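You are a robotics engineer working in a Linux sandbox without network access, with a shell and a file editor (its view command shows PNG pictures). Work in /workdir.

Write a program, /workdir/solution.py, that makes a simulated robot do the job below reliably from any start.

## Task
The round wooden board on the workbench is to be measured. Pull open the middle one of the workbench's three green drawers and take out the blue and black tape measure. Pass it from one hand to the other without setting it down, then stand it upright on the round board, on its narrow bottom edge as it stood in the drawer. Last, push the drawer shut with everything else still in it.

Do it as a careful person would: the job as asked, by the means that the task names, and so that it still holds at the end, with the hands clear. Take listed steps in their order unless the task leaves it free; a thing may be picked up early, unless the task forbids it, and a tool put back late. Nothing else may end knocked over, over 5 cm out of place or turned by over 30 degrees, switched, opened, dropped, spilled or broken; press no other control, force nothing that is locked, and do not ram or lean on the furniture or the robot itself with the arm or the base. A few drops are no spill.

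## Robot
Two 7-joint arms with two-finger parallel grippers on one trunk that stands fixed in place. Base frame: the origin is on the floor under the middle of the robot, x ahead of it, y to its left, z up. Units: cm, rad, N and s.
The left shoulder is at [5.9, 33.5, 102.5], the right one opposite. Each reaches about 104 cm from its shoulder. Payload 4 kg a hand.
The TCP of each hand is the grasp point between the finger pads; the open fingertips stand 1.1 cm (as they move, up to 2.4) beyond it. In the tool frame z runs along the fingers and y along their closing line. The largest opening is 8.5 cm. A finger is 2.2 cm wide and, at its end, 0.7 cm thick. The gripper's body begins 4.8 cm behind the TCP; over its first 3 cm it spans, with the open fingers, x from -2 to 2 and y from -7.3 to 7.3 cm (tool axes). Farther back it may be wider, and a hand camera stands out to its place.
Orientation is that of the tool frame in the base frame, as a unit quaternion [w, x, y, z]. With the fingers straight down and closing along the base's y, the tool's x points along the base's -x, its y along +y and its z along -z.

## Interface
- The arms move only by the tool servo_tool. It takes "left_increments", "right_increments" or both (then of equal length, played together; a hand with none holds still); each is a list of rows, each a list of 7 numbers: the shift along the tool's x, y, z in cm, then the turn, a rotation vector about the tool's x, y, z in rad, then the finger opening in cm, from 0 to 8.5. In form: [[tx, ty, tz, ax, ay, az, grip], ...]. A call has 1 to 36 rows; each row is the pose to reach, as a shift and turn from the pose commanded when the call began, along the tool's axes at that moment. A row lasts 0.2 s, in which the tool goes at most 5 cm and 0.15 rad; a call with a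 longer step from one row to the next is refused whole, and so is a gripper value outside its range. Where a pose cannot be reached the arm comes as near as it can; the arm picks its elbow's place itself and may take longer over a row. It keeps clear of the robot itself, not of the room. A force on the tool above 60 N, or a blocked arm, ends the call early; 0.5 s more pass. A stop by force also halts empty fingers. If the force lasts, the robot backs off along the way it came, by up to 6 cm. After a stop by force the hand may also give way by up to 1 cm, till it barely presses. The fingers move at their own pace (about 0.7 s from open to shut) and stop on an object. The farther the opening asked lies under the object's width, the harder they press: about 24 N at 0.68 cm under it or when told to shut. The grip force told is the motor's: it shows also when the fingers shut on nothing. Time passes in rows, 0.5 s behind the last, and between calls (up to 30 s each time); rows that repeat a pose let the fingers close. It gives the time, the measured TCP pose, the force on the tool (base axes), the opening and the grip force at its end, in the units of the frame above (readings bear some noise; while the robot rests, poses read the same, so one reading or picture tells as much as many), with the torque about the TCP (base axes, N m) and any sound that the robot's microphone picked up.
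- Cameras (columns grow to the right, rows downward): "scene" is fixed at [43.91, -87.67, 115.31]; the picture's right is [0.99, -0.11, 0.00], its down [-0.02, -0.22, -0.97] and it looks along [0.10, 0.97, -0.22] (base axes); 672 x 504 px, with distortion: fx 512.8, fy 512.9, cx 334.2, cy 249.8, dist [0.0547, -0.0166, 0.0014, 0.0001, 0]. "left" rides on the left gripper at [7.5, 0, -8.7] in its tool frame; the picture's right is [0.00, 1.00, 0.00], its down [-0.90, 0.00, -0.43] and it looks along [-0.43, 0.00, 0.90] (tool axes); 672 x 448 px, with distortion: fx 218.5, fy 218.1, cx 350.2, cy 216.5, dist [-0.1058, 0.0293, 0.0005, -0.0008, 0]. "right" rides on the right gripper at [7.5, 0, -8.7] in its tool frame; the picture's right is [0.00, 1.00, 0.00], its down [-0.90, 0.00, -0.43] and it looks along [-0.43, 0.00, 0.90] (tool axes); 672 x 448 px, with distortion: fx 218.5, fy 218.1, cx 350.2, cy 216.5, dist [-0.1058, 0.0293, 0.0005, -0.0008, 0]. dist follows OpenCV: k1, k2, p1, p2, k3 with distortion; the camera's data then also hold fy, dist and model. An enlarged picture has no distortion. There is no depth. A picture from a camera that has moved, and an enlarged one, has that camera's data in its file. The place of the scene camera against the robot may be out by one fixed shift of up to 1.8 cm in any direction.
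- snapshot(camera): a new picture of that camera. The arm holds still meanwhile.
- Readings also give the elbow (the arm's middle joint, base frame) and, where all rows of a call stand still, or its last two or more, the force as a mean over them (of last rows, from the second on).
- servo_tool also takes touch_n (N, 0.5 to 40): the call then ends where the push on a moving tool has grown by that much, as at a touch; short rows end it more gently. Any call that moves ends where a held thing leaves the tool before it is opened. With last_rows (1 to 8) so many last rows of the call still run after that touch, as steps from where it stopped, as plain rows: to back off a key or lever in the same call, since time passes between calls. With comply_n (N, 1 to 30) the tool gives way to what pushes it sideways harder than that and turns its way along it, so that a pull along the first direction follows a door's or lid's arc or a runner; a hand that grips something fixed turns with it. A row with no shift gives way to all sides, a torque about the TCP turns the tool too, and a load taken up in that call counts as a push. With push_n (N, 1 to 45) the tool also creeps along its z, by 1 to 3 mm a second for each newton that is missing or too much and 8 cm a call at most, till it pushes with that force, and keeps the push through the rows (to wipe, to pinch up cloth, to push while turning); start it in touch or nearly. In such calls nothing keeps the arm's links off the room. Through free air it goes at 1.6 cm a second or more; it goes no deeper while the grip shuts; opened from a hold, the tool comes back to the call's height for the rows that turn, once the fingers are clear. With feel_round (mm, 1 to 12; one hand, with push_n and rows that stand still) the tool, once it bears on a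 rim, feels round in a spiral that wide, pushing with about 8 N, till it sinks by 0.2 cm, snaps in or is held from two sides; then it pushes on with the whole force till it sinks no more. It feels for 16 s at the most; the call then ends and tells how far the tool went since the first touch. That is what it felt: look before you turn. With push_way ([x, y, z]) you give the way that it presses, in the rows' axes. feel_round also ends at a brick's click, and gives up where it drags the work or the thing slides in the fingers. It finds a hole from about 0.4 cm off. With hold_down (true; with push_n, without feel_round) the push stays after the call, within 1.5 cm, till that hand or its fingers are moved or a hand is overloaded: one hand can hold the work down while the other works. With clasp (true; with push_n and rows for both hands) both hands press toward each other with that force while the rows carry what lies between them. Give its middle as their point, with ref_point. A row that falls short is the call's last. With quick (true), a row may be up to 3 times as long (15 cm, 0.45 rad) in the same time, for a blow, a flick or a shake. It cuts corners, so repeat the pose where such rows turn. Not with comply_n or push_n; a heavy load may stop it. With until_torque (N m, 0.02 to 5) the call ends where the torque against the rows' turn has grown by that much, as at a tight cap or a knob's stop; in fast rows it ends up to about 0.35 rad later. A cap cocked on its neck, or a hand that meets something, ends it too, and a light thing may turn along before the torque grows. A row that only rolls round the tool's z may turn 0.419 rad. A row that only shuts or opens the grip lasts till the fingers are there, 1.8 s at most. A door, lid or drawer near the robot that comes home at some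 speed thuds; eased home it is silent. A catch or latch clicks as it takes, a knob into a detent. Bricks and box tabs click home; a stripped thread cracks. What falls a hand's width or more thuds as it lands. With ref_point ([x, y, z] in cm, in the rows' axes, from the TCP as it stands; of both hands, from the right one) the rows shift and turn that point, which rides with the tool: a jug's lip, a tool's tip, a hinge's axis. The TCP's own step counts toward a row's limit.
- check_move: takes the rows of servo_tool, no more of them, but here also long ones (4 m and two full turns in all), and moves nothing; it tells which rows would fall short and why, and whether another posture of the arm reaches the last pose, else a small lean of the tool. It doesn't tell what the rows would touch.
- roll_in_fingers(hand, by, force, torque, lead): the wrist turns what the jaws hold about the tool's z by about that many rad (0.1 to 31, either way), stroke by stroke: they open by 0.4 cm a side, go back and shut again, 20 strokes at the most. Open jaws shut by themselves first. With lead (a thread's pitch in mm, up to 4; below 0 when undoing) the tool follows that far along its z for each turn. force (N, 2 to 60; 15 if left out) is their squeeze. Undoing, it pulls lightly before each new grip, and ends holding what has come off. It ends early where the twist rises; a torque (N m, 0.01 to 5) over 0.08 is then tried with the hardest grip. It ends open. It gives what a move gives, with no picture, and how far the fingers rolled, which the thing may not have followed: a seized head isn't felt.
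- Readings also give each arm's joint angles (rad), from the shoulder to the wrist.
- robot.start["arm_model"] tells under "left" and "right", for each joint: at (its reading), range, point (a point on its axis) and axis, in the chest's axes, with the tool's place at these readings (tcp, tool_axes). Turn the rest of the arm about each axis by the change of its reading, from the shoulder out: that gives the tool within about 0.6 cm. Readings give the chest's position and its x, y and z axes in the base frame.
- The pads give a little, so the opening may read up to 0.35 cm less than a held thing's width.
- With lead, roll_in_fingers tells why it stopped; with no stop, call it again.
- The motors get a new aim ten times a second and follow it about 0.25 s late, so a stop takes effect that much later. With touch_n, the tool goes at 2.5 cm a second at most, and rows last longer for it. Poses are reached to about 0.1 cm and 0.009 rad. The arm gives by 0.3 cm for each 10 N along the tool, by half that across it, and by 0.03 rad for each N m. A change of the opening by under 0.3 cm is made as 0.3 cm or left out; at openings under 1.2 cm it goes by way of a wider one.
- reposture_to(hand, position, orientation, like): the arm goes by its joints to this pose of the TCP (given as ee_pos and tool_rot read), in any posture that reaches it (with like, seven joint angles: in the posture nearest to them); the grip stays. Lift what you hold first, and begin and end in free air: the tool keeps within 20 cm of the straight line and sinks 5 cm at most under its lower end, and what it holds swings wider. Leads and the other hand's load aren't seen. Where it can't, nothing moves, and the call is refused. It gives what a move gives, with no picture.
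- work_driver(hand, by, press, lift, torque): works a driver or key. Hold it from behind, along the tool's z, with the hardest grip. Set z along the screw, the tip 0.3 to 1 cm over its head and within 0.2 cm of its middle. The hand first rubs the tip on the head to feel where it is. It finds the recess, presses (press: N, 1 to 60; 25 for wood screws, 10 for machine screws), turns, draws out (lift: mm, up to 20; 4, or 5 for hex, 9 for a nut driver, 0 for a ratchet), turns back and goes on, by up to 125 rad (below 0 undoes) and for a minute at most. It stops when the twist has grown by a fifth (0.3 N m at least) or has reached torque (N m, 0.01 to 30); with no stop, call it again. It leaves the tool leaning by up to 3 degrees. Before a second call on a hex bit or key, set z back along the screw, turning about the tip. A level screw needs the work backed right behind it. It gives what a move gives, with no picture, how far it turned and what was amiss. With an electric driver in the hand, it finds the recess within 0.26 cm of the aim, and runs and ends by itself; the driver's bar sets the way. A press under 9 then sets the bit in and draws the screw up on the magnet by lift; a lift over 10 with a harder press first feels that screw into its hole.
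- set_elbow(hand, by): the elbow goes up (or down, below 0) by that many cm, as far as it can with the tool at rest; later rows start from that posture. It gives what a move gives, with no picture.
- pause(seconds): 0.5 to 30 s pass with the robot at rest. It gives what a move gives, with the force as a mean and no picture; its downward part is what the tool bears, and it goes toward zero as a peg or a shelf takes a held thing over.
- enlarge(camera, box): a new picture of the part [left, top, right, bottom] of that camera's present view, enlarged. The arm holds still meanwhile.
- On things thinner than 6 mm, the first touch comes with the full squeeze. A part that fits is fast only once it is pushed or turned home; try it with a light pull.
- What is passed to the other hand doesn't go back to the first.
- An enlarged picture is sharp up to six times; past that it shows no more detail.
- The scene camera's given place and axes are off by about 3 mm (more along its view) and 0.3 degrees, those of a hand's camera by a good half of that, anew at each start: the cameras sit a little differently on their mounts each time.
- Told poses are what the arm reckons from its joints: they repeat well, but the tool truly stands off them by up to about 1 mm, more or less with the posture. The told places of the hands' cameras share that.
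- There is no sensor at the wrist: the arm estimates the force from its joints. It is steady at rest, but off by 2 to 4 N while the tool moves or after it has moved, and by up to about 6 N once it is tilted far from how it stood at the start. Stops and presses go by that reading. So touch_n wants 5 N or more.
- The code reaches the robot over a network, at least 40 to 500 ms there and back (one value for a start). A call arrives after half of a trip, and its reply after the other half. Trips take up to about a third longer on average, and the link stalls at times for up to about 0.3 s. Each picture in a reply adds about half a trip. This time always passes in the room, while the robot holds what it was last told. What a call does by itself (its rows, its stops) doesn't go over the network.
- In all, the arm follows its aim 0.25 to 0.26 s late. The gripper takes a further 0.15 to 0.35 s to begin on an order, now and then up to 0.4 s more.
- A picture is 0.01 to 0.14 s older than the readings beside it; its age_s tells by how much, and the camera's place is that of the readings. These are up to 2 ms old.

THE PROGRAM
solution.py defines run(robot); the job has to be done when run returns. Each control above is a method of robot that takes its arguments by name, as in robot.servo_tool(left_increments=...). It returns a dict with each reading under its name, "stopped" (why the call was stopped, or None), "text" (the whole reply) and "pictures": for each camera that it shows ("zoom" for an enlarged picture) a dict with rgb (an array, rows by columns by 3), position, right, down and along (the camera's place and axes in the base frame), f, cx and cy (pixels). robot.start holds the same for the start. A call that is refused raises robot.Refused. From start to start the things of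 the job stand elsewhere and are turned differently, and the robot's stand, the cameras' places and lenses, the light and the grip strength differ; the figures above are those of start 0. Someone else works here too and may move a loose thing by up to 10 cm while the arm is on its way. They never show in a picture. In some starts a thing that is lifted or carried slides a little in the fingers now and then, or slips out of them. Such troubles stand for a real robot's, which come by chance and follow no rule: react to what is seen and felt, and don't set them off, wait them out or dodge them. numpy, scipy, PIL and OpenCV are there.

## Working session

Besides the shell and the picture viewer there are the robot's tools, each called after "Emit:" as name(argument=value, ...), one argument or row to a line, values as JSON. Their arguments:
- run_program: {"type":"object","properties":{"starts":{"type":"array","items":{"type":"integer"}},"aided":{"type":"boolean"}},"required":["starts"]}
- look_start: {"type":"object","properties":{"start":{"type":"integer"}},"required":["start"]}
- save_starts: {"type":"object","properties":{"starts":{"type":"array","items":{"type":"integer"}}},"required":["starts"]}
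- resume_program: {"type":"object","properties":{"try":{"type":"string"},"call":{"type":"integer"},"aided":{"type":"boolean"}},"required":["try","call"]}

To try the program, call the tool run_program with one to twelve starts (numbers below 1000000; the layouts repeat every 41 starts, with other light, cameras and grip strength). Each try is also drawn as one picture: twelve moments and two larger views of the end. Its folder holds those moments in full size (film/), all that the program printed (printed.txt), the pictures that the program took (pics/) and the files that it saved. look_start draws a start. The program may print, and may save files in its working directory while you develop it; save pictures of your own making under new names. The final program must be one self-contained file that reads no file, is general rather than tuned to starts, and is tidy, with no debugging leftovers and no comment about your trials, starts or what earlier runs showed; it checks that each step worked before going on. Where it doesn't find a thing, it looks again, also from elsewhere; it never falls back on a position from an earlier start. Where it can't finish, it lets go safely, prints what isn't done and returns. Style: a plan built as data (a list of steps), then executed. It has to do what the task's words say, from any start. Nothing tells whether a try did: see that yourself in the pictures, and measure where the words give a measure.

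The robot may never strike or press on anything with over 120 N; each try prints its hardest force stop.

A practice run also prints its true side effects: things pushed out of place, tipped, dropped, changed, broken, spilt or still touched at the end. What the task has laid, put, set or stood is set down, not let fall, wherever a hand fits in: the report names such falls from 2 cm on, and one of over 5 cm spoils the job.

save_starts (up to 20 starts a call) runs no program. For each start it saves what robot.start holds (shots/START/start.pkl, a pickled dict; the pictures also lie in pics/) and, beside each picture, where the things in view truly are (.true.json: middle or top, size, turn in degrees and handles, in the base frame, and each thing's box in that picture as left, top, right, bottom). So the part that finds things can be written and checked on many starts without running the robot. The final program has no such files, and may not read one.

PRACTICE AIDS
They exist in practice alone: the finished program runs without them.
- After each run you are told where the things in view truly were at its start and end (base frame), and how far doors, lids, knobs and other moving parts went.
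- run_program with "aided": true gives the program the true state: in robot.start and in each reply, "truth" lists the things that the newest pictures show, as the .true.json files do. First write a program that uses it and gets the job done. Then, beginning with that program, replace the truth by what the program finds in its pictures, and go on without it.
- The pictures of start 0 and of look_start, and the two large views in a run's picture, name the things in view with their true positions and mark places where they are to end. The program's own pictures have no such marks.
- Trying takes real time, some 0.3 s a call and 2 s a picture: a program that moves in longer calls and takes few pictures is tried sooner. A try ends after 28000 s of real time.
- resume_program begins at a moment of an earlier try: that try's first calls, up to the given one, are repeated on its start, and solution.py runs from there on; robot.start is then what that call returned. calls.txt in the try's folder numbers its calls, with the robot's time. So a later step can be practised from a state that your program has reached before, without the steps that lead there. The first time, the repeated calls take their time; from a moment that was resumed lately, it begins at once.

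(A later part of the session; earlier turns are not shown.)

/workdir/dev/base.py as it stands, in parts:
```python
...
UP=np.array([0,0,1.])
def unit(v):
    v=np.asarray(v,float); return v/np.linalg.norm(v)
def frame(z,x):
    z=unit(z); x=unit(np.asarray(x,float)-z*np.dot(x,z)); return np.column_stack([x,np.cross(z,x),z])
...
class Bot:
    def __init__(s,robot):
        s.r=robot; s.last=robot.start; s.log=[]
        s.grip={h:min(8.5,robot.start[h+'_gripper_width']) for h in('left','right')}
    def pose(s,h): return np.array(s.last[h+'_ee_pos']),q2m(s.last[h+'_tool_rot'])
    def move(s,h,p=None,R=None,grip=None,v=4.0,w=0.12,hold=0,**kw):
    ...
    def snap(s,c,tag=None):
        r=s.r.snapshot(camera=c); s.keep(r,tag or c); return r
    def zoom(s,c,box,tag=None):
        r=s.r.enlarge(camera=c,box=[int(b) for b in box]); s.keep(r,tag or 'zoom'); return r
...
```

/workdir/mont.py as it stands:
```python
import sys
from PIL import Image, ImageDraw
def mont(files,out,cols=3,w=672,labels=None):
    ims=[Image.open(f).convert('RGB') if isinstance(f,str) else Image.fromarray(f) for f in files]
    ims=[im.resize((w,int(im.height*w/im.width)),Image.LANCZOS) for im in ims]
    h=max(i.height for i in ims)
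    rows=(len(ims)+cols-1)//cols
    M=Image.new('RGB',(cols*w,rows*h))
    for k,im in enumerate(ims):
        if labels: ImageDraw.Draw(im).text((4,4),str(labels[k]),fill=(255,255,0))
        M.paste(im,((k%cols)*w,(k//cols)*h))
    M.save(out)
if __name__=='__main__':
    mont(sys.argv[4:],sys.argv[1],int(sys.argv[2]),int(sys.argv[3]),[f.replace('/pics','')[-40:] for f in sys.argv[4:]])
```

Emit:
run_program(
  starts=[2,3,4,5,6,8,9,10,12,15,17,18],
  aided=true,
)

```text
start 2: the program ran to its end; ended at 33 s after 12 calls; force stops 0; side effects: none; picture: runs/006_start2/film.png
truly, at the start (base frame, cm): measuring drawer middle [71.9, 3.0, 71.5], slid to 0.0 (shut 0.0, open 32.0); cherry cheese board middle [93.5, -12.5, 86.0], turned 90.0 degrees
truly, at the end (base frame, cm): measuring drawer middle [50.0, 3.0, 71.5], slid to 21.86 (shut 0.0, open 32.0); tape measure middle [42.1, 12.1, 71.9], turned -2.0 degrees; cherry cheese board middle [93.5, -12.5, 86.0], turned 90.0 degrees; folding rule middle [49.6, 0.0, 70.3], turned 90.0 degrees; pencil middle [40.6, -2.0, 69.0], turned 95.0 degrees; ruler middle [56.1, 3.0, 68.7], turned 90.0 degrees; outside callipers middle [64.1, 2.4, 68.9], turned 90.0 degrees; sanding disc middle [83.5, 12.8, 85.6], turned -82.0 degrees; red-capped centre marker middle [25.5, 85.2, 107.2], turned 0.0 degrees; hook magnet middle [29.0, 86.6, 107.7], turned 0.0 degrees; rest clamp lever middle [58.3, 77.2, 95.0], turned to 0.0 degrees (shut 0.0, open 70.0); sanding disc middle [83.5, 20.0, 85.6], turned -91.0 degrees; disc tray middle [83.5, 20.0, 85.9], turned 90.0 degrees; hex key middle [28.5, 85.6, 97.4], turned 0.0 degrees; tool rest middle [55.4, 83.4, 103.6], turned to -0.0 degrees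 (shut -30.0, open 10.0); steel drift pin middle [24.2, 83.4, 93.2], turned 0.0 degrees
truly, parts that move: measuring drawer slides from 0 (shut) to 320 (open) mm: 0 at the start, 0 to 218.6 on the way, 218.6 at the end; rest clamp lever turns from 0 (shut) to 70 (open) degrees: 0 at the start, 0 to 0 on the way, 0 at the end; tool rest turns from -30 (shut) to 10 (open) degrees: -0 at the start, -0 to -0 on the way, -0 at the end
REL tape measure 12.7 9.1 -2.0 [7.2, 3.2, 6.7] 1
REL folding rule 20.2 -3.0 90.0 [23.5, 1.7, 3.4] 0
REL pencil 11.2 -5.0 95.0 [17.2, 0.8, 0.8] 0

start 3: the program ran to its end; ended at 24 s after 12 calls; force stops 0; side effects: none; picture: runs/006_start3/film.png
truly, at the start (base frame, cm): measuring drawer middle [71.9, -2.0, 71.5], slid to 0.0 (shut 0.0, open 32.0); cherry cheese board middle [90.4, -17.9, 86.0], turned 5.0 degrees
truly, at the end (base frame, cm): measuring drawer middle [71.9, -2.0, 71.5], slid to 0.0 (shut 0.0, open 32.0); cherry cheese board middle [90.4, -17.9, 86.0], turned 5.0 degrees; rest clamp lever middle [58.3, 72.2, 95.0], turned to 0.0 degrees (shut 0.0, open 70.0); tool rest middle [55.4, 78.4, 103.6], turned to -0.0 degrees (shut -30.0, open 10.0); sanding disc middle [83.5, 7.8, 85.6], turned -82.0 degrees; sanding disc middle [83.5, 15.0, 85.6], turned -91.0 degrees; disc tray middle [83.5, 15.0, 85.9], turned 90.0 degrees; base clamp lever middle [57.8, 70.3, 80.6], turned to 0.0 degrees (shut 0.0, open 60.0)
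truly, parts that move: measuring drawer slides from 0 (shut) to 320 (open) mm: 0 at the start, 0 to 0 on the way, 0 at the end; rest clamp lever turns from 0 (shut) to 70 (open) degrees: 0 at the start, 0 to 0 on the way, 0 at the end; tool rest turns from -30 (shut) to 10 (open) degrees: -0 at the start, -0 to -0 on the way, -0 at the end; base clamp lever turns from 0 (shut) to 60 (open) degrees: 0 at the start, 0 to 0 on the way, 0 at the end

start 4: the program ran to its end; ended at 30 s after 12 calls; force stops 0; side effects: none; picture: runs/006_start4/film.png
truly, at the start (base frame, cm): measuring drawer middle [76.9, 8.0, 71.5], slid to 0.01 (shut 0.0, open 32.0); cherry cheese board middle [85.3, -4.9, 86.0], turned 104.0 degrees
truly, at the end (base frame, cm): measuring drawer middle [54.9, 8.0, 71.5], slid to 21.95 (shut 0.0, open 32.0); tape measure middle [44.7, 20.5, 71.9], turned -155.0 degrees; cherry cheese board middle [85.3, -4.9, 86.0], turned 104.0 degrees; folding rule middle [54.5, 5.0, 70.3], turned 90.0 degrees; pencil middle [45.5, 3.0, 69.0], turned 95.0 degrees; ruler middle [61.0, 8.0, 68.7], turned 90.0 degrees; sanding disc middle [88.5, 17.8, 85.6], turned -82.0 degrees; sanding disc middle [88.5, 25.0, 85.6], turned -91.0 degrees; disc tray middle [88.5, 25.0, 85.9], turned 90.0 degrees
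truly, parts that move: measuring drawer slides from 0 (shut) to 320 (open) mm: 0.1 at the start, 0.1 to 219.5 on the way, 219.5 at the end
REL tape measure 10.4 12.5 -155.0 [7.2, 3.2, 6.7] 1
REL folding rule 20.2 -3.0 90.0 [23.5, 1.7, 3.4] 0
REL pencil 11.2 -5.0 95.0 [17.2, 0.8, 0.8] 0

start 5: the program ran to its end; ended at 30 s after 12 calls; force stops 0; side effects: none; picture: runs/006_start5/film.png
truly, at the start (base frame, cm): measuring drawer middle [81.9, 3.0, 71.5], slid to 0.0 (shut 0.0, open 32.0); cherry cheese board middle [90.2, -11.1, 86.0], turned 68.0 degrees
truly, at the end (base frame, cm): measuring drawer middle [59.9, 3.0, 71.5], slid to 21.97 (shut 0.0, open 32.0); tape measure middle [50.9, 15.2, 71.9], turned 160.0 degrees; cherry cheese board middle [90.2, -11.1, 86.0], turned 68.0 degrees; folding rule middle [59.5, 0.0, 70.3], turned 90.0 degrees; pencil middle [50.5, -2.0, 69.0], turned 95.0 degrees; ruler middle [66.0, 3.0, 68.7], turned 90.0 degrees; outside callipers middle [74.0, 2.4, 68.9], turned 90.0 degrees; calliper leg middle [77.5, 0.6, 68.9], turned to 0.0 degrees (shut 0.0, open 70.0); sanding disc middle [93.5, 12.8, 85.6], turned -82.0 degrees; steel drift pin middle [34.2, 83.5, 93.2], turned 0.0 degrees; sanding disc middle [93.5, 20.0, 85.6], turned -91.0 degrees; disc tray middle [93.5, 20.0, 85.9], turned 90.0 degrees; belt door middle [21.8, 87.4, 103.0], turned to 0.0 degrees (shut 0.0, open 85.0)
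truly, parts that move: measuring drawer slides from 0 (shut) to 320 (open) mm: 0 at the start, 0 to 219.7 on the way, 219.7 at the end; speed dial turns from 0 (shut) to 270 (open) degrees: 54 at the start, 54 to 54 on the way, 54 at the end; belt door turns from 0 (shut) to 85 (open) degrees: 0 at the start, 0 to 0 on the way, 0 at the end; calliper leg turns from 0 (shut) to 70 (open) degrees: 0 at the start, 0 to 0 on the way, 0 at the end
REL tape measure 11.6 12.2 160.0 [7.2, 3.2, 6.7] 1
REL folding rule 20.2 -3.0 90.0 [23.5, 1.7, 3.4] 0
REL pencil 11.2 -5.0 95.0 [17.2, 0.8, 0.8] 0

start 6: the program ran to its end; ended at 28 s after 12 calls; force stops 0; side effects: none; picture: runs/006_start6/film.png
truly, at the start (base frame, cm): measuring drawer middle [81.9, 3.0, 71.5], slid to 0.0 (shut 0.0, open 32.0); cherry cheese board middle [89.1, -3.8, 86.0], turned 98.0 degrees
truly, at the end (base frame, cm): measuring drawer middle [60.0, 3.0, 71.5], slid to 21.84 (shut 0.0, open 32.0); tape measure middle [49.9, 14.5, 71.9], turned -176.0 degrees; cherry cheese board middle [89.1, -3.8, 86.0], turned 98.0 degrees; folding rule middle [59.7, 0.0, 70.3], turned 90.0 degrees; pencil middle [50.7, -2.0, 69.0], turned 95.0 degrees; ruler middle [66.2, 3.0, 68.7], turned 90.0 degrees; sanding disc middle [93.5, 12.8, 85.6], turned -82.0 degrees; sanding disc middle [93.5, 20.0, 85.6], turned -91.0 degrees; disc tray middle [93.5, 20.0, 85.9], turned 90.0 degrees
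truly, parts that move: measuring drawer slides from 0 (shut) to 320 (open) mm: 0 at the start, 0 to 218.4 on the way, 218.4 at the end
REL tape measure 10.4 11.5 -176.0 [7.2, 3.2, 6.7] 1
REL folding rule 20.2 -3.0 90.0 [23.5, 1.7, 3.4] 0
REL pencil 11.2 -5.0 95.0 [17.2, 0.8, 0.8] 0

start 8: the program ran to its end; ended at 32 s after 12 calls; force stops 0; side effects: none; picture: runs/006_start8/film.png
truly, at the start (base frame, cm): measuring drawer middle [71.9, 3.0, 71.5], slid to 0.0 (shut 0.0, open 32.0); cherry cheese board middle [80.5, -13.5, 86.0], turned 177.0 degrees
truly, at the end (base frame, cm): measuring drawer middle [49.8, 3.0, 71.5], slid to 22.08 (shut 0.0, open 32.0); tape measure middle [45.7, 7.9, 71.9], turned 91.0 degrees; cherry cheese board middle [80.5, -13.5, 86.0], turned 177.0 degrees; folding rule middle [49.4, 0.0, 70.3], turned 90.0 degrees; pencil middle [40.4, -2.0, 69.0], turned 95.0 degrees; ruler middle [55.9, 3.0, 68.7], turned 90.0 degrees; outside callipers middle [63.9, 2.4, 68.9], turned 90.0 degrees; calliper leg middle [67.4, 0.6, 68.9], turned to 0.0 degrees (shut 0.0, open 70.0); sanding disc middle [83.5, 12.8, 85.6], turned -82.0 degrees; red-capped centre marker middle [25.5, 85.2, 107.2], turned 0.0 degrees; hook magnet middle [29.0, 86.6, 107.7], turned 0.0 degrees; rest clamp lever middle [58.3, 77.2, 95.0], turned to 0.0 degrees (shut 0.0, open 70.0); sanding disc middle [83.5, 20.0, 85.6], turned -91.0 degrees; disc tray middle [83.5, 20.0, 85.9], turned 90.0 degrees
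truly, parts that move: measuring drawer slides from 0 (shut) to 320 (open) mm: 0 at the start, 0 to 220.8 on the way, 220.8 at the end; rest clamp lever turns from 0 (shut) to 70 (open) degrees: 0 at the start, 0 to 0 on the way, 0 at the end; tool rest turns from -30 (shut) to 10 (open) degrees: -0 at the start, -0 to -0 on the way, -0 at the end; calliper leg turns from 0 (shut) to 70 (open) degrees: 0 at the start, 0 to 0 on the way, 0 at the end
REL tape measure 16.5 4.9 91.0 [7.2, 3.2, 6.7] 1
REL folding rule 20.2 -3.0 90.0 [23.5, 1.7, 3.4] 0
REL pencil 11.2 -5.0 95.0 [17.2, 0.8, 0.8] 0

start 9: the program ran to its end; ended at 32 s after 12 calls; force stops 0; side effects: none; picture: runs/006_start9/film.png
truly, at the start (base frame, cm): measuring drawer middle [81.9, -2.0, 71.5], slid to 0.0 (shut 0.0, open 32.0); cherry cheese board middle [93.6, -16.6, 86.0], turned 151.0 degrees
truly, at the end (base frame, cm): measuring drawer middle [60.2, -2.0, 71.5], slid to 21.71 (shut 0.0, open 32.0); tape measure middle [52.6, 6.8, 71.9], turned -177.0 degrees; cherry cheese board middle [93.6, -16.6, 86.0], turned 151.0 degrees; folding rule middle [59.8, -5.0, 70.3], turned 90.0 degrees; pencil middle [50.8, -7.0, 69.0], turned 95.0 degrees; ruler middle [66.3, -2.0, 68.7], turned 90.0 degrees; outside callipers middle [74.3, -2.6, 68.9], turned 90.0 degrees; sanding disc middle [93.5, 7.8, 85.6], turned -82.0 degrees; sanding disc middle [93.5, 15.0, 85.6], turned -91.0 degrees; disc tray middle [93.5, 15.0, 85.9], turned 90.0 degrees
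truly, parts that move: measuring drawer slides from 0 (shut) to 320 (open) mm: 0 at the start, 0 to 217.1 on the way, 217.1 at the end
REL tape measure 13.0 8.8 -177.0 [7.2, 3.2, 6.7] 1
REL folding rule 20.2 -3.0 90.0 [23.5, 1.7, 3.4] 0
REL pencil 11.2 -5.0 95.0 [17.2, 0.8, 0.8] 0

start 10: the program ran to its end; ended at 32 s after 12 calls; force stops 0; side effects: none; picture: runs/006_start10/film.png
truly, at the start (base frame, cm): measuring drawer middle [76.9, 13.0, 71.5], slid to 0.0 (shut 0.0, open 32.0); cherry cheese board middle [92.1, 1.2, 86.0], turned -1.0 degrees
truly, at the end (base frame, cm): measuring drawer middle [55.0, 13.0, 71.5], slid to 21.89 (shut 0.0, open 32.0); tape measure middle [49.6, 21.3, 71.9], turned -89.0 degrees; cherry cheese board middle [92.1, 1.2, 86.0], turned -1.0 degrees; folding rule middle [54.6, 10.0, 70.3], turned 90.0 degrees; pencil middle [45.6, 8.0, 69.0], turned 95.0 degrees; ruler middle [61.1, 13.0, 68.7], turned 90.0 degrees; sanding disc middle [88.5, 22.8, 85.6], turned -82.0 degrees; sanding disc middle [88.5, 30.0, 85.6], turned -91.0 degrees; disc tray middle [88.5, 30.0, 85.9], turned 90.0 degrees
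truly, parts that move: measuring drawer slides from 0 (shut) to 320 (open) mm: 0 at the start, 0 to 218.9 on the way, 218.9 at the end
REL tape measure 15.2 8.3 -89.0 [7.2, 3.2, 6.7] 1
REL folding rule 20.2 -3.0 90.0 [23.5, 1.7, 3.4] 0
REL pencil 11.2 -5.0 95.0 [17.2, 0.8, 0.8] 0

start 12: the program ran to its end; ended at 30 s after 12 calls; force stops 0; side effects: none; picture: runs/006_start12/film.png
truly, at the start (base frame, cm): measuring drawer middle [81.9, 3.0, 71.5], slid to 0.0 (shut 0.0, open 32.0); cherry cheese board middle [83.2, -5.6, 86.0], turned -23.0 degrees
truly, at the end (base frame, cm): measuring drawer middle [60.0, 3.0, 71.5], slid to 21.85 (shut 0.0, open 32.0); tape measure middle [55.5, -4.3, 71.9], turned 93.0 degrees; cherry cheese board middle [83.2, -5.6, 86.0], turned -23.0 degrees; folding rule middle [59.6, 0.0, 70.3], turned 90.0 degrees; pencil middle [50.6, -2.0, 69.0], turned 95.0 degrees; ruler middle [66.1, 3.0, 68.7], turned 90.0 degrees; red-capped centre marker middle [35.5, 85.2, 107.2], turned 0.0 degrees; sanding disc middle [93.5, 12.8, 85.6], turned -82.0 degrees; steel drift pin middle [34.2, 83.4, 93.2], turned 0.0 degrees; hex key middle [38.5, 85.6, 97.4], turned 0.0 degrees; sanding disc middle [93.5, 20.0, 85.6], turned -91.0 degrees; disc tray middle [93.5, 20.0, 85.9], turned 90.0 degrees; speed dial middle [31.0, 88.6, 117.5], turned to 54.0 degrees (shut 0.0, open 270.0); belt door middle [21.8, 87.4, 103.0], turned to 0.0 degrees (shut 0.0, open 85.0)
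truly, parts that move: measuring drawer slides from 0 (shut) to 320 (open) mm: 0 at the start, 0 to 218.5 on the way, 218.5 at the end; belt door turns from 0 (shut) to 85 (open) degrees: 0 at the start, 0 to 0 on the way, 0 at the end; speed dial turns from 0 (shut) to 270 (open) degrees: 54 at the start, 54 to 54 on the way, 54 at the end
REL tape measure 16.1 -7.3 93.0 [7.2, 3.2, 6.7] 1
REL folding rule 20.2 -3.0 90.0 [23.5, 1.7, 3.4] 0
REL pencil 11.2 -5.0 95.0 [17.2, 0.8, 0.8] 0

start 15: the program ran to its end; ended at 23 s after 12 calls; force stops 0; side effects: none; picture: runs/006_start15/film.png
truly, at the start (base frame, cm): measuring drawer middle [71.9, -7.0, 71.5], slid to 0.0 (shut 0.0, open 32.0); cherry cheese board middle [71.1, -19.3, 86.0], turned 89.0 degrees
truly, at the end (base frame, cm): measuring drawer middle [71.9, -7.0, 71.5], slid to 0.0 (shut 0.0, open 32.0); cherry cheese board middle [71.1, -19.3, 86.0], turned 89.0 degrees; hex key middle [28.5, 75.6, 97.4], turned 0.0 degrees; round magnet middle [28.5, 77.1, 98.1], turned 0.0 degrees; rest clamp lever middle [58.3, 67.2, 95.0], turned to 0.0 degrees (shut 0.0, open 70.0); tool rest middle [55.4, 73.4, 103.6], turned to -0.0 degrees (shut -30.0, open 10.0); steel drift pin middle [24.2, 73.4, 93.2], turned 0.0 degrees; round magnet middle [30.0, 76.8, 88.4], turned 0.0 degrees; belt door middle [11.8, 77.4, 103.0], turned to 0.0 degrees (shut 0.0, open 85.0); sanding disc middle [83.5, 2.8, 85.6], turned -82.0 degrees; base clamp lever middle [57.8, 65.3, 80.6], turned to 0.0 degrees (shut 0.0, open 60.0); sanding disc middle [83.5, 10.0, 85.6], turned -91.0 degrees; disc tray middle [83.5, 10.0, 85.9], turned 90.0 degrees
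truly, parts that move: measuring drawer slides from 0 (shut) to 320 (open) mm: 0 at the start, 0 to 0 on the way, 0 at the end; rest clamp lever turns from 0 (shut) to 70 (open) degrees: 0 at the start, 0 to 0 on the way, 0 at the end; tool rest turns from -30 (shut) to 10 (open) degrees: -0 at the start, -0 to -0 on the way, -0 at the end; speed dial turns from 0 (shut) to 270 (open) degrees: 54 at the start, 54 to 54 on the way, 54 at the end; belt door turns from 0 (shut) to 85 (open) degrees: 0 at the start, 0 to 0 on the way, 0 at the end; base clamp lever turns from 0 (shut) to 60 (open) degrees: 0 at the start, 0 to 0 on the way, 0 at the end; start button slides from 0 (shut) to 4 (open) mm: -0 at the start, -0 to -0 on the way, -0 at the end

start 17: the program ran to its end; ended at 29 s after 12 calls; force stops 0; side effects: none; picture: runs/006_start17/film.png
truly, at the start (base frame, cm): measuring drawer middle [86.9, 8.0, 71.5], slid to 0.0 (shut 0.0, open 32.0); cherry cheese board middle [89.5, -2.6, 86.0], turned -99.0 degrees
truly, at the end (base frame, cm): measuring drawer middle [65.0, 8.0, 71.5], slid to 21.84 (shut 0.0, open 32.0); tape measure middle [58.0, 19.9, 71.9], turned 138.0 degrees; cherry cheese board middle [89.5, -2.6, 86.0], turned -99.0 degrees; folding rule middle [64.7, 5.0, 70.3], turned 90.0 degrees; pencil middle [55.7, 3.0, 69.0], turned 95.0 degrees; ruler middle [71.2, 8.0, 68.7], turned 90.0 degrees; outside callipers middle [79.2, 7.4, 68.9], turned 90.0 degrees; disc tray middle [98.5, 25.0, 85.9], turned 90.0 degrees
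truly, parts that move: measuring drawer slides from 0 (shut) to 320 (open) mm: 0 at the start, 0 to 218.4 on the way, 218.4 at the end
REL tape measure 13.5 11.9 138.0 [7.2, 3.2, 6.7] 1
REL folding rule 20.2 -3.0 90.0 [23.5, 1.7, 3.4] 0
REL pencil 11.2 -5.0 95.0 [17.2, 0.8, 0.8] 0

start 18: the program ran to its end; ended at 30 s after 12 calls; force stops 0; side effects: none; picture: runs/006_start18/film.png
truly, at the start (base frame, cm): measuring drawer middle [71.9, -2.0, 71.5], slid to 0.0 (shut 0.0, open 32.0); cherry cheese board middle [93.5, -17.5, 86.0], turned 90.0 degrees; hand brush middle [81.5, -48.9, 88.9], turned 92.0 degrees; sanding disc middle [83.5, 15.0, 85.6], turned -91.0 degrees; disc tray middle [83.5, 15.0, 85.9], turned 90.0 degrees; sanding disc middle [83.5, 7.8, 85.6], turned -82.0 degrees
truly, at the end (base frame, cm): measuring drawer middle [50.1, -2.0, 71.5], slid to 21.8 (shut 0.0, open 32.0); tape measure middle [40.7, 10.2, 71.9], turned -100.0 degrees; cherry cheese board middle [93.5, -17.5, 86.0], turned 90.0 degrees; folding rule middle [49.7, -5.0, 70.3], turned 90.0 degrees; pencil middle [40.7, -7.0, 69.0], turned 95.0 degrees; ruler middle [56.2, -2.0, 68.7], turned 90.0 degrees; red-capped centre marker middle [25.5, 80.2, 107.2], turned 0.0 degrees; hook magnet middle [29.0, 81.6, 107.7], turned 0.0 degrees; hex key middle [28.5, 80.6, 97.4], turned 0.0 degrees; rest clamp lever middle [58.3, 72.2, 95.0], turned to 0.0 degrees (shut 0.0, open 70.0); tool rest middle [55.4, 78.4, 103.6], turned to -0.0 degrees (shut -30.0, open 10.0); steel drift pin middle [24.2, 78.4, 93.2], turned 0.0 degrees; sanding disc middle [83.5, 7.8, 85.6], turned -82.0 degrees; speed dial middle [20.9, 83.6, 117.5], turned to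 54.0 degrees (shut 0.0, open 270.0); round magnet middle [30.0, 81.8, 88.4], turned 0.0 degrees; sanding disc middle [83.5, 15.0, 85.6], turned -91.0 degrees
truly, parts that move: measuring drawer slides from 0 (shut) to 320 (open) mm: 0 at the start, 0 to 218 on the way, 218 at the end; rest clamp lever turns from 0 (shut) to 70 (open) degrees: 0 at the start, 0 to 0 on the way, 0 at the end; tool rest turns from -30 (shut) to 10 (open) degrees: -0 at the start, -0 to -0 on the way, -0 at the end; speed dial turns from 0 (shut) to 270 (open) degrees: 54 at the start, 54 to 54 on the way, 54 at the end; belt door turns from 0 (shut) to 85 (open) degrees: 0 at the start, 0 to 0 on the way, 0 at the end
REL tape measure 11.2 12.2 -100.0 [7.2, 3.2, 6.7] 1
REL folding rule 20.2 -3.0 90.0 [23.5, 1.7, 3.4] 0
REL pencil 11.2 -5.0 95.0 [17.2, 0.8, 0.8] 0
```

```bash
cd /workdir; python3 - <<'E'
import glob,numpy as np
from PIL import Image
from mont import mont
ims=[];lab=[]
for s in [2,3,4,5,6,8,9,10,12,15,17,18]:
    f=sorted(glob.glob(f'runs/006_start{s}/pics/*_right.png'))[-1]
    ims.append(np.array(Image.open(f).convert('RGB'))[20:300,140:560]); lab.append(s)
mont(ims,'m.png',4,440,lab)
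E
```

```text
(no output)
```

View /workdir/m.png

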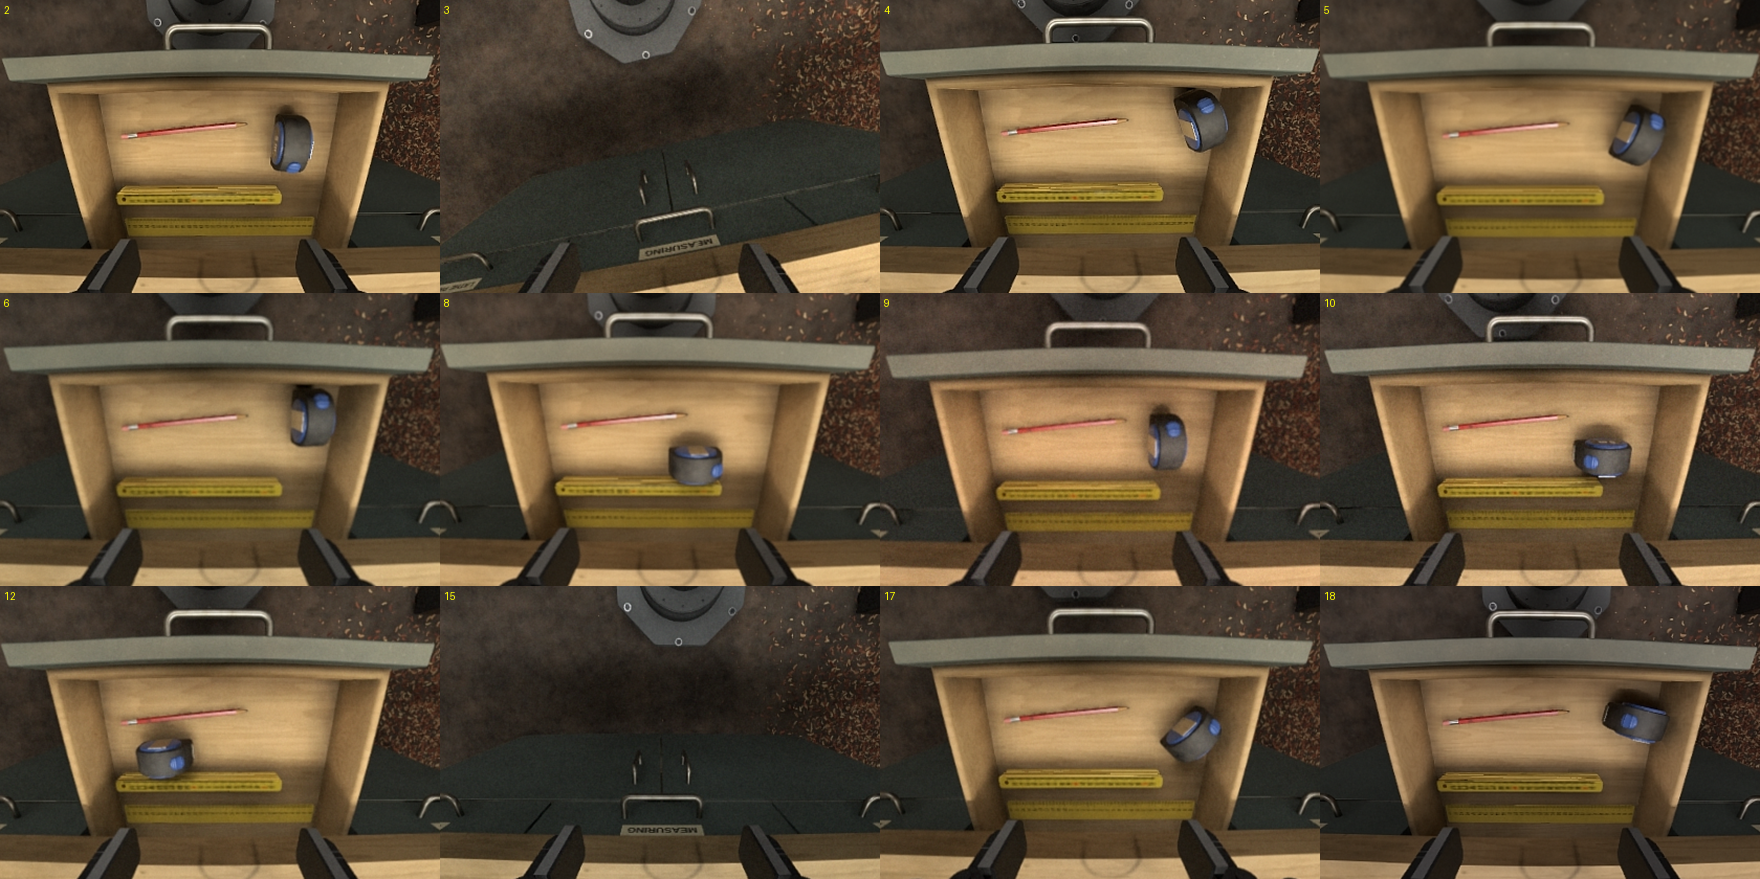

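```bash
cd /workdir; cat > dev/viz.py <<'E'
import numpy as np, cv2, json, pickle, glob
from PIL import Image
def load(f):
    c=json.load(open(f.replace('.png','.json'))); c={k:(np.array(v) if isinstance(v,list) else v) for k,v in c.items()}
    c['rgb']=np.array(Image.open(f).convert('RGB')); return c
def KD(c):
    K=np.array([[c['f'],0,c['cx']],[0,c.get('fy',c['f']),c['cy']],[0,0,1.]]); d=np.array(c.get('dist',np.zeros(5)),float); return K,d
def proj(c,P):
    P=np.atleast_2d(np.asarray(P,float)); R=np.array([c['right'],c['down'],c['along']]); K,d=KD(c)
    return cv2.projectPoints((P-c['position'])@R.T,np.zeros(3),np.zeros(3),K,d)[0].reshape(-1,2)
def ray(c,px):
    K,d=KD(c); n=cv2.undistortPointsIter(np.array(px,float).reshape(-1,1,2),K,d,None,None,(3,40,1e-8)).reshape(-1,2)
    v=np.c_[n,np.ones(len(n))]@np.array([c['right'],c['down'],c['along']]); return v/np.linalg.norm(v,axis=1,keepdims=True)
def onplane(c,px,axis,val):
    d=ray(c,px); t=(val-c['position'][axis])/d[:,axis]; return c['position']+d*t[:,None]
def tri(obs):
    A=np.zeros((3,3));b=np.zeros(3)
    for c,px in obs:
        d=ray(c,px)[0]; M=np.eye(3)-np.outer(d,d); A+=M; b+=M@c['position']
    return np.linalg.solve(A,b)
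def boxedges(lo,hi):
    E=[]
    for ax in range(3):
        o=[a for a in range(3) if a!=ax]
        for i in (lo,hi):
            for j in (lo,hi):
                p=np.zeros(3);p[o[0]]=i[o[0]];p[o[1]]=j[o[1]];q=p.copy();p[ax]=lo[ax];q[ax]=hi[ax];E.append((p,q))
    return E
def draw(c,edges,s=2,col=(255,0,0),im=None,gamma=0.7):
    if im is None:
        im=cv2.resize((255*(c['rgb']/255.)**gamma).astype(np.uint8),None,fx=s,fy=s,interpolation=cv2.INTER_CUBIC)
    for p,q in edges:
        P=np.linspace(p,q,40); ok=((P-c['position'])@c['along']>0.45*np.linalg.norm(P-c['position'],axis=1))
        if ok.sum()<2: continue
        px=(proj(c,P[ok])+0.5)*s-0.5
        cv2.polylines(im,[np.round(px*16).astype(np.int32)],False,col,1,cv2.LINE_AA,4)
    return im
E
cat > t.py <<'E'
import sys; sys.path.insert(0,'dev')
from viz import *
from mont import mont
d='runs/005_start0/pics/'
H=np.array([29.37,-2,0])
ims=[]
for f in ['015_zoom','024_zoom','023_right','020_right']:
    c=load(d+f+'.png')
    E1=[(p+H,q+H) for p,q in boxedges([3.3,-18.4,66],[5.1,18.4,79.8])]
    E2=[(p+H,q+H) for p,q in boxedges([6.2,-16.2,68.6],[35,16.2,78])]
    E3=[(np.array([56.3,-70,z]),np.array([56.3,70,z])) for z in (85,81)]+[(H+[0,-6,72.5],H+[0,6,72.5])]
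    im=draw(c,E1); draw(c,E2,im=im,col=(0,255,0)); draw(c,E3,im=im,col=(0,255,255))
    ims.append(im)
mont(ims,'m.png',2,1000)
E
python3 t.py
```

```text
(no output)
```

View /workdir/m.png

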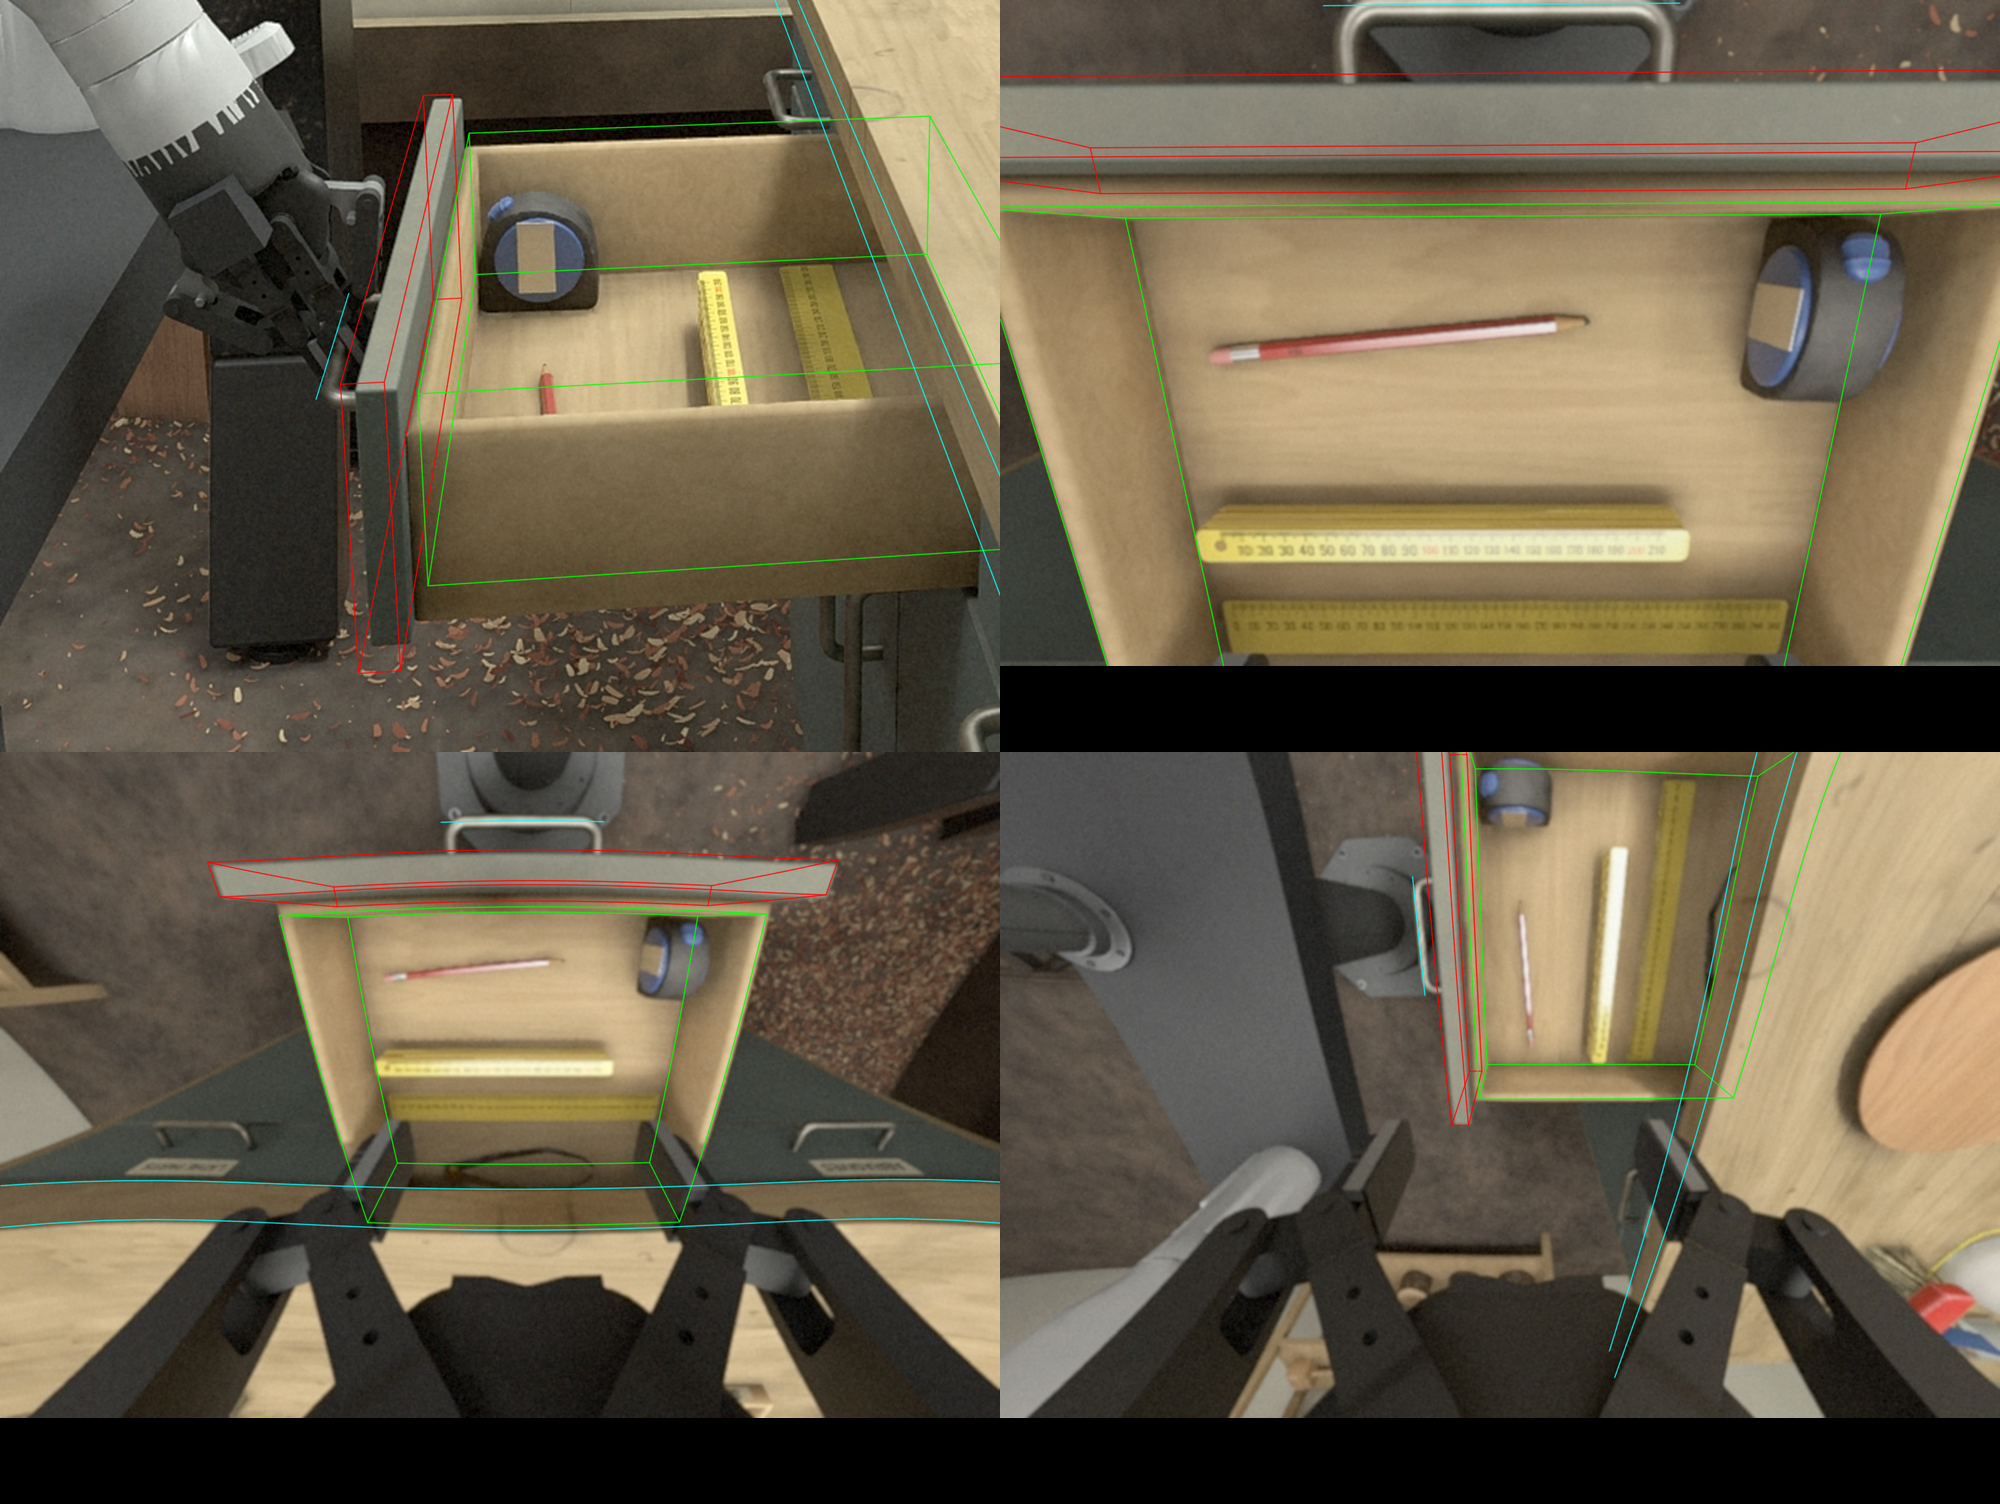

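```bash
cd /workdir && sed -i 's/^        if 0: print(h,.->/        if s.verbose: print(h,'"'"'->/; s/s.r=robot; s.last/s.verbose=False; s.r=robot; s.last/' dev/base.py && cat > dev/e1.py <<'E'
def run(robot):
    b=Bot(robot)
    dr=[t for t in robot.start['truth'] if t['name']=='measuring drawer'][0]
    H=np.array(dr['handles'][0]); out=np.array(dr['axis'],float); out=unit(out); side=np.cross(UP,-out)
    def T(deg):
        t=np.radians(deg); return frame(-out*np.cos(t)-UP*np.sin(t),side)
    b.move('left',[35,45,110])
    b.move('right',[40,-15,100],frame(-UP,side))
    R=T(35)
    b.move('right',H-R[:,2]*10,R,grip=3.5)
    b.move('right',H,R,v=1.5,hold=1)
    b.move('right',H,R,grip=0,hold=4)
    r=b.move('right',H+out*8,R,v=1.0)
    r=b.move('right',H+out*28,T(55),v=1.0); 
    b.move('right',grip=3,hold=3)
    p,R=b.pose('right')
    b.move('right',p-R[:,2]*5,v=2)
    b.move('right',H+out*24+UP*22,frame(-UP,side),grip=0)
    D=frame(-UP,out)
    b.move('right',H+out*10+UP*20,D)
    r=b.snap('right')
    g=lambda n:[t for t in r['truth'] if t['name']==n][0]
    H2=np.array(g('measuring drawer')['handles'][0]); tp=np.array(g('tape measure')['centre']); print(g('tape measure'),H2)
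    def P(u,v,z,O=H2): return np.array([O[0]+u,O[1]+v,z])
    def probe(name,p,d,L,R=D):
        b.move('right',p+UP*4,R); b.move('right',p,R,hold=1)
        r=b.move('right',p+np.array(d)*L,R,v=0.15,touch_n=5)
        print(name,np.round(b.pose('right')[0]-[H2[0],H2[1],0],2),r['right_force'],r['stopped'])
        b.move('right',p,R); b.move('right',[p[0],p[1],max(p[2],88)],R)
    probe('walltop',P(15,-16.7,81.5),-UP,4)
    probe('floor',P(15.5,-5,73),-UP,4)
    probe('inner side',P(15.5,-14,78),-side,3)
    probe('paneltop',P(4.4,0,84),-UP,4)
    probe('benchtop',P(8,0,89.5,H),-UP,4)
    probe('tapetop',np.array([tp[0],tp[1],79.5]),-UP,4)
    b.move('right',np.array([tp[0],tp[1],95]),D,grip=8.5)
    b.move('right',np.array([tp[0]+7.5,tp[1],85]),D)
    b.snap('right'); b.zoom('right',[290,70,410,150]) 
    b.move('right',np.array([tp[0],tp[1],86]),D)
    b.move('right',np.array([tp[0],tp[1],80]),D,grip=5)
    b.move('right',np.array([tp[0],tp[1],74.8]),D,v=0.5,touch_n=10)
    r=b.move('right',grip=0,hold=4); print(r['right_gripper_width'],r['right_grip_force'],r['right_force'])
    r=b.move('right',np.array([tp[0],tp[1],95]),D,v=2); print(r['right_gripper_width'],r['right_grip_force'],r['right_force'])
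    b.snap('right')
    b.move('right',[66,5,100],D)
    c=np.array([66,5,97.1])
    # left camera looks at the tape from the side
    look=unit([0,-1,-0.0]); 
    def campose(look,up,dist):
        right=np.cross(look,up); right=unit(right); down=np.cross(look,right)
        Rc=np.column_stack([right,down,look]); M=np.array([[0,1,0],[-0.9022,0,-0.4314],[-0.4314,0,0.9022]]).T
        R=Rc@M.T; return c-look*dist-R@np.array([7.5,0,-8.7]),R
    b.move('left',[50,35,108],frame(-UP,[0,-1,0]))
    b.move('left',*campose(unit([0,-1,-0.1]),UP,20))
    for yaw in (0,45,90,135,180):
        b.move('right',[66,5,100],Rot.from_rotvec([0,0,np.radians(yaw)]).as_matrix()@D)
        r=b.zoom('left',[260,140,440,260]); print(yaw,g('tape measure'),b.pose('right')[0])
E
cat dev/base.py dev/e1.py > solution.py
```

```text
(no output)
```

Emit:
run_program(
  starts=[9],
  aided=true,
)

```text
start 9: the program did not end by itself; ended at 24319 s after 19926 calls; force stops 0; side effects: none; picture: runs/007_start9/film.png
truly, at the start (base frame, cm): measuring drawer middle [81.9, -2.0, 71.5], slid to 0.0 (shut 0.0, open 32.0); cherry cheese board middle [93.6, -16.6, 86.0], turned 151.0 degrees
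truly, at the end (base frame, cm): measuring drawer middle [54.1, -2.0, 71.5], slid to 27.79 (shut 0.0, open 32.0); cherry cheese board middle [93.6, -16.6, 86.0], turned 151.0 degrees; folding rule middle [53.7, -5.0, 70.3], turned 90.0 degrees; ruler middle [60.2, -2.0, 68.7], turned 90.0 degrees; outside callipers middle [68.2, -2.6, 68.9], turned 90.0 degrees; calliper leg middle [71.7, -4.4, 68.9], turned to 0.0 degrees (shut 0.0, open 70.0)
truly, parts that move: measuring drawer slides from 0 (shut) to 320 (open) mm: 0 at the start, 0 to 277.9 on the way, 277.9 at the end; calliper leg turns from 0 (shut) to 70 (open) degrees: 0 at the start, 0 to 0 on the way, 0 at the end
{'name': 'tape measure', 'centre': [46.5, 6.8, 71.9], 'size': [7.2, 3.2, 6.7], 'yaw': -177.0, 'tilt': 1, 'foot_top_z': [68.6, 75.3]} [33.5 -2.  72.5]
```

```bash
cd /workdir; sed -n 14,30p runs/007_start9/calls.txt; tail -3 runs/007_start9/calls.txt; ls runs/007_start9 runs/007_start9/pics; cat runs/007_start9/printed.txt | cut -c1-300 | tail
```

```text
14 38.3 s servo_tool
15 39.8 s servo_tool
16 41.1 s servo_tool
17 42.4 s servo_tool
18 43.7 s servo_tool
19 45.0 s servo_tool
20 46.3 s servo_tool
21 47.6 s servo_tool
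22 48.9 s servo_tool
23 50.2 s servo_tool
24 51.5 s servo_tool
25 52.8 s servo_tool
26 54.0 s servo_tool
27 55.3 s servo_tool
28 56.8 s servo_tool
29 58.0 s servo_tool
30 59.3 s servo_tool
19924 24316.3 s servo_tool
19925 24317.4 s servo_tool
19926 24318.5 s servo_tool
runs/007_start9:
calls.txt
film
film.png
log.pkl
pics
printed.txt
solution.py

runs/007_start9/pics:
000_left.json
000_left.png
000_right.json
000_right.png
000_scene.json
000_scene.png
016_right.json
016_right.png
{'name': 'tape measure', 'centre': [46.5, 6.8, 71.9], 'size': [7.2, 3.2, 6.7], 'yaw': -177.0, 'tilt': 1, 'foot_top_z': [68.6, 75.3]} [33.5 -2.  72.5]
```

```bash
cd /workdir; head -16 runs/007_start9/calls.txt | tr '\n' ';'; ls runs/007_start9/film; python3 mont.py m.png 2 672 runs/007_start9/pics/016_right.png $(ls runs/007_start9/film/*.png | tail -1); python3 -c "
import pickle
l=pickle.load(open('runs/007_start9/log.pkl','rb'))
print(l[-1][1]['text'])"
```

```text
1 3.1 s servo_tool;2 6.6 s servo_tool;3 11.0 s servo_tool;4 14.1 s servo_tool;5 15.8 s servo_tool;6 18.1 s servo_tool;7 26.7 s servo_tool;8 29.0 s servo_tool;9 31.2 s servo_tool;10 34.8 s servo_tool;11 36.2 s servo_tool;12 36.4 s snapshot;13 37.4 s servo_tool;14 38.3 s servo_tool;15 39.8 s servo_tool;16 41.1 s servo_tool;00_0s.png
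01_235s.png
02_1267s.png
03_2356s.png
04_3559s.png
05_6596s.png
06_8100s.png
07_11023s.png
08_13536s.png
09_16620s.png
10_22613s.png
11_24319s.png
taken
```

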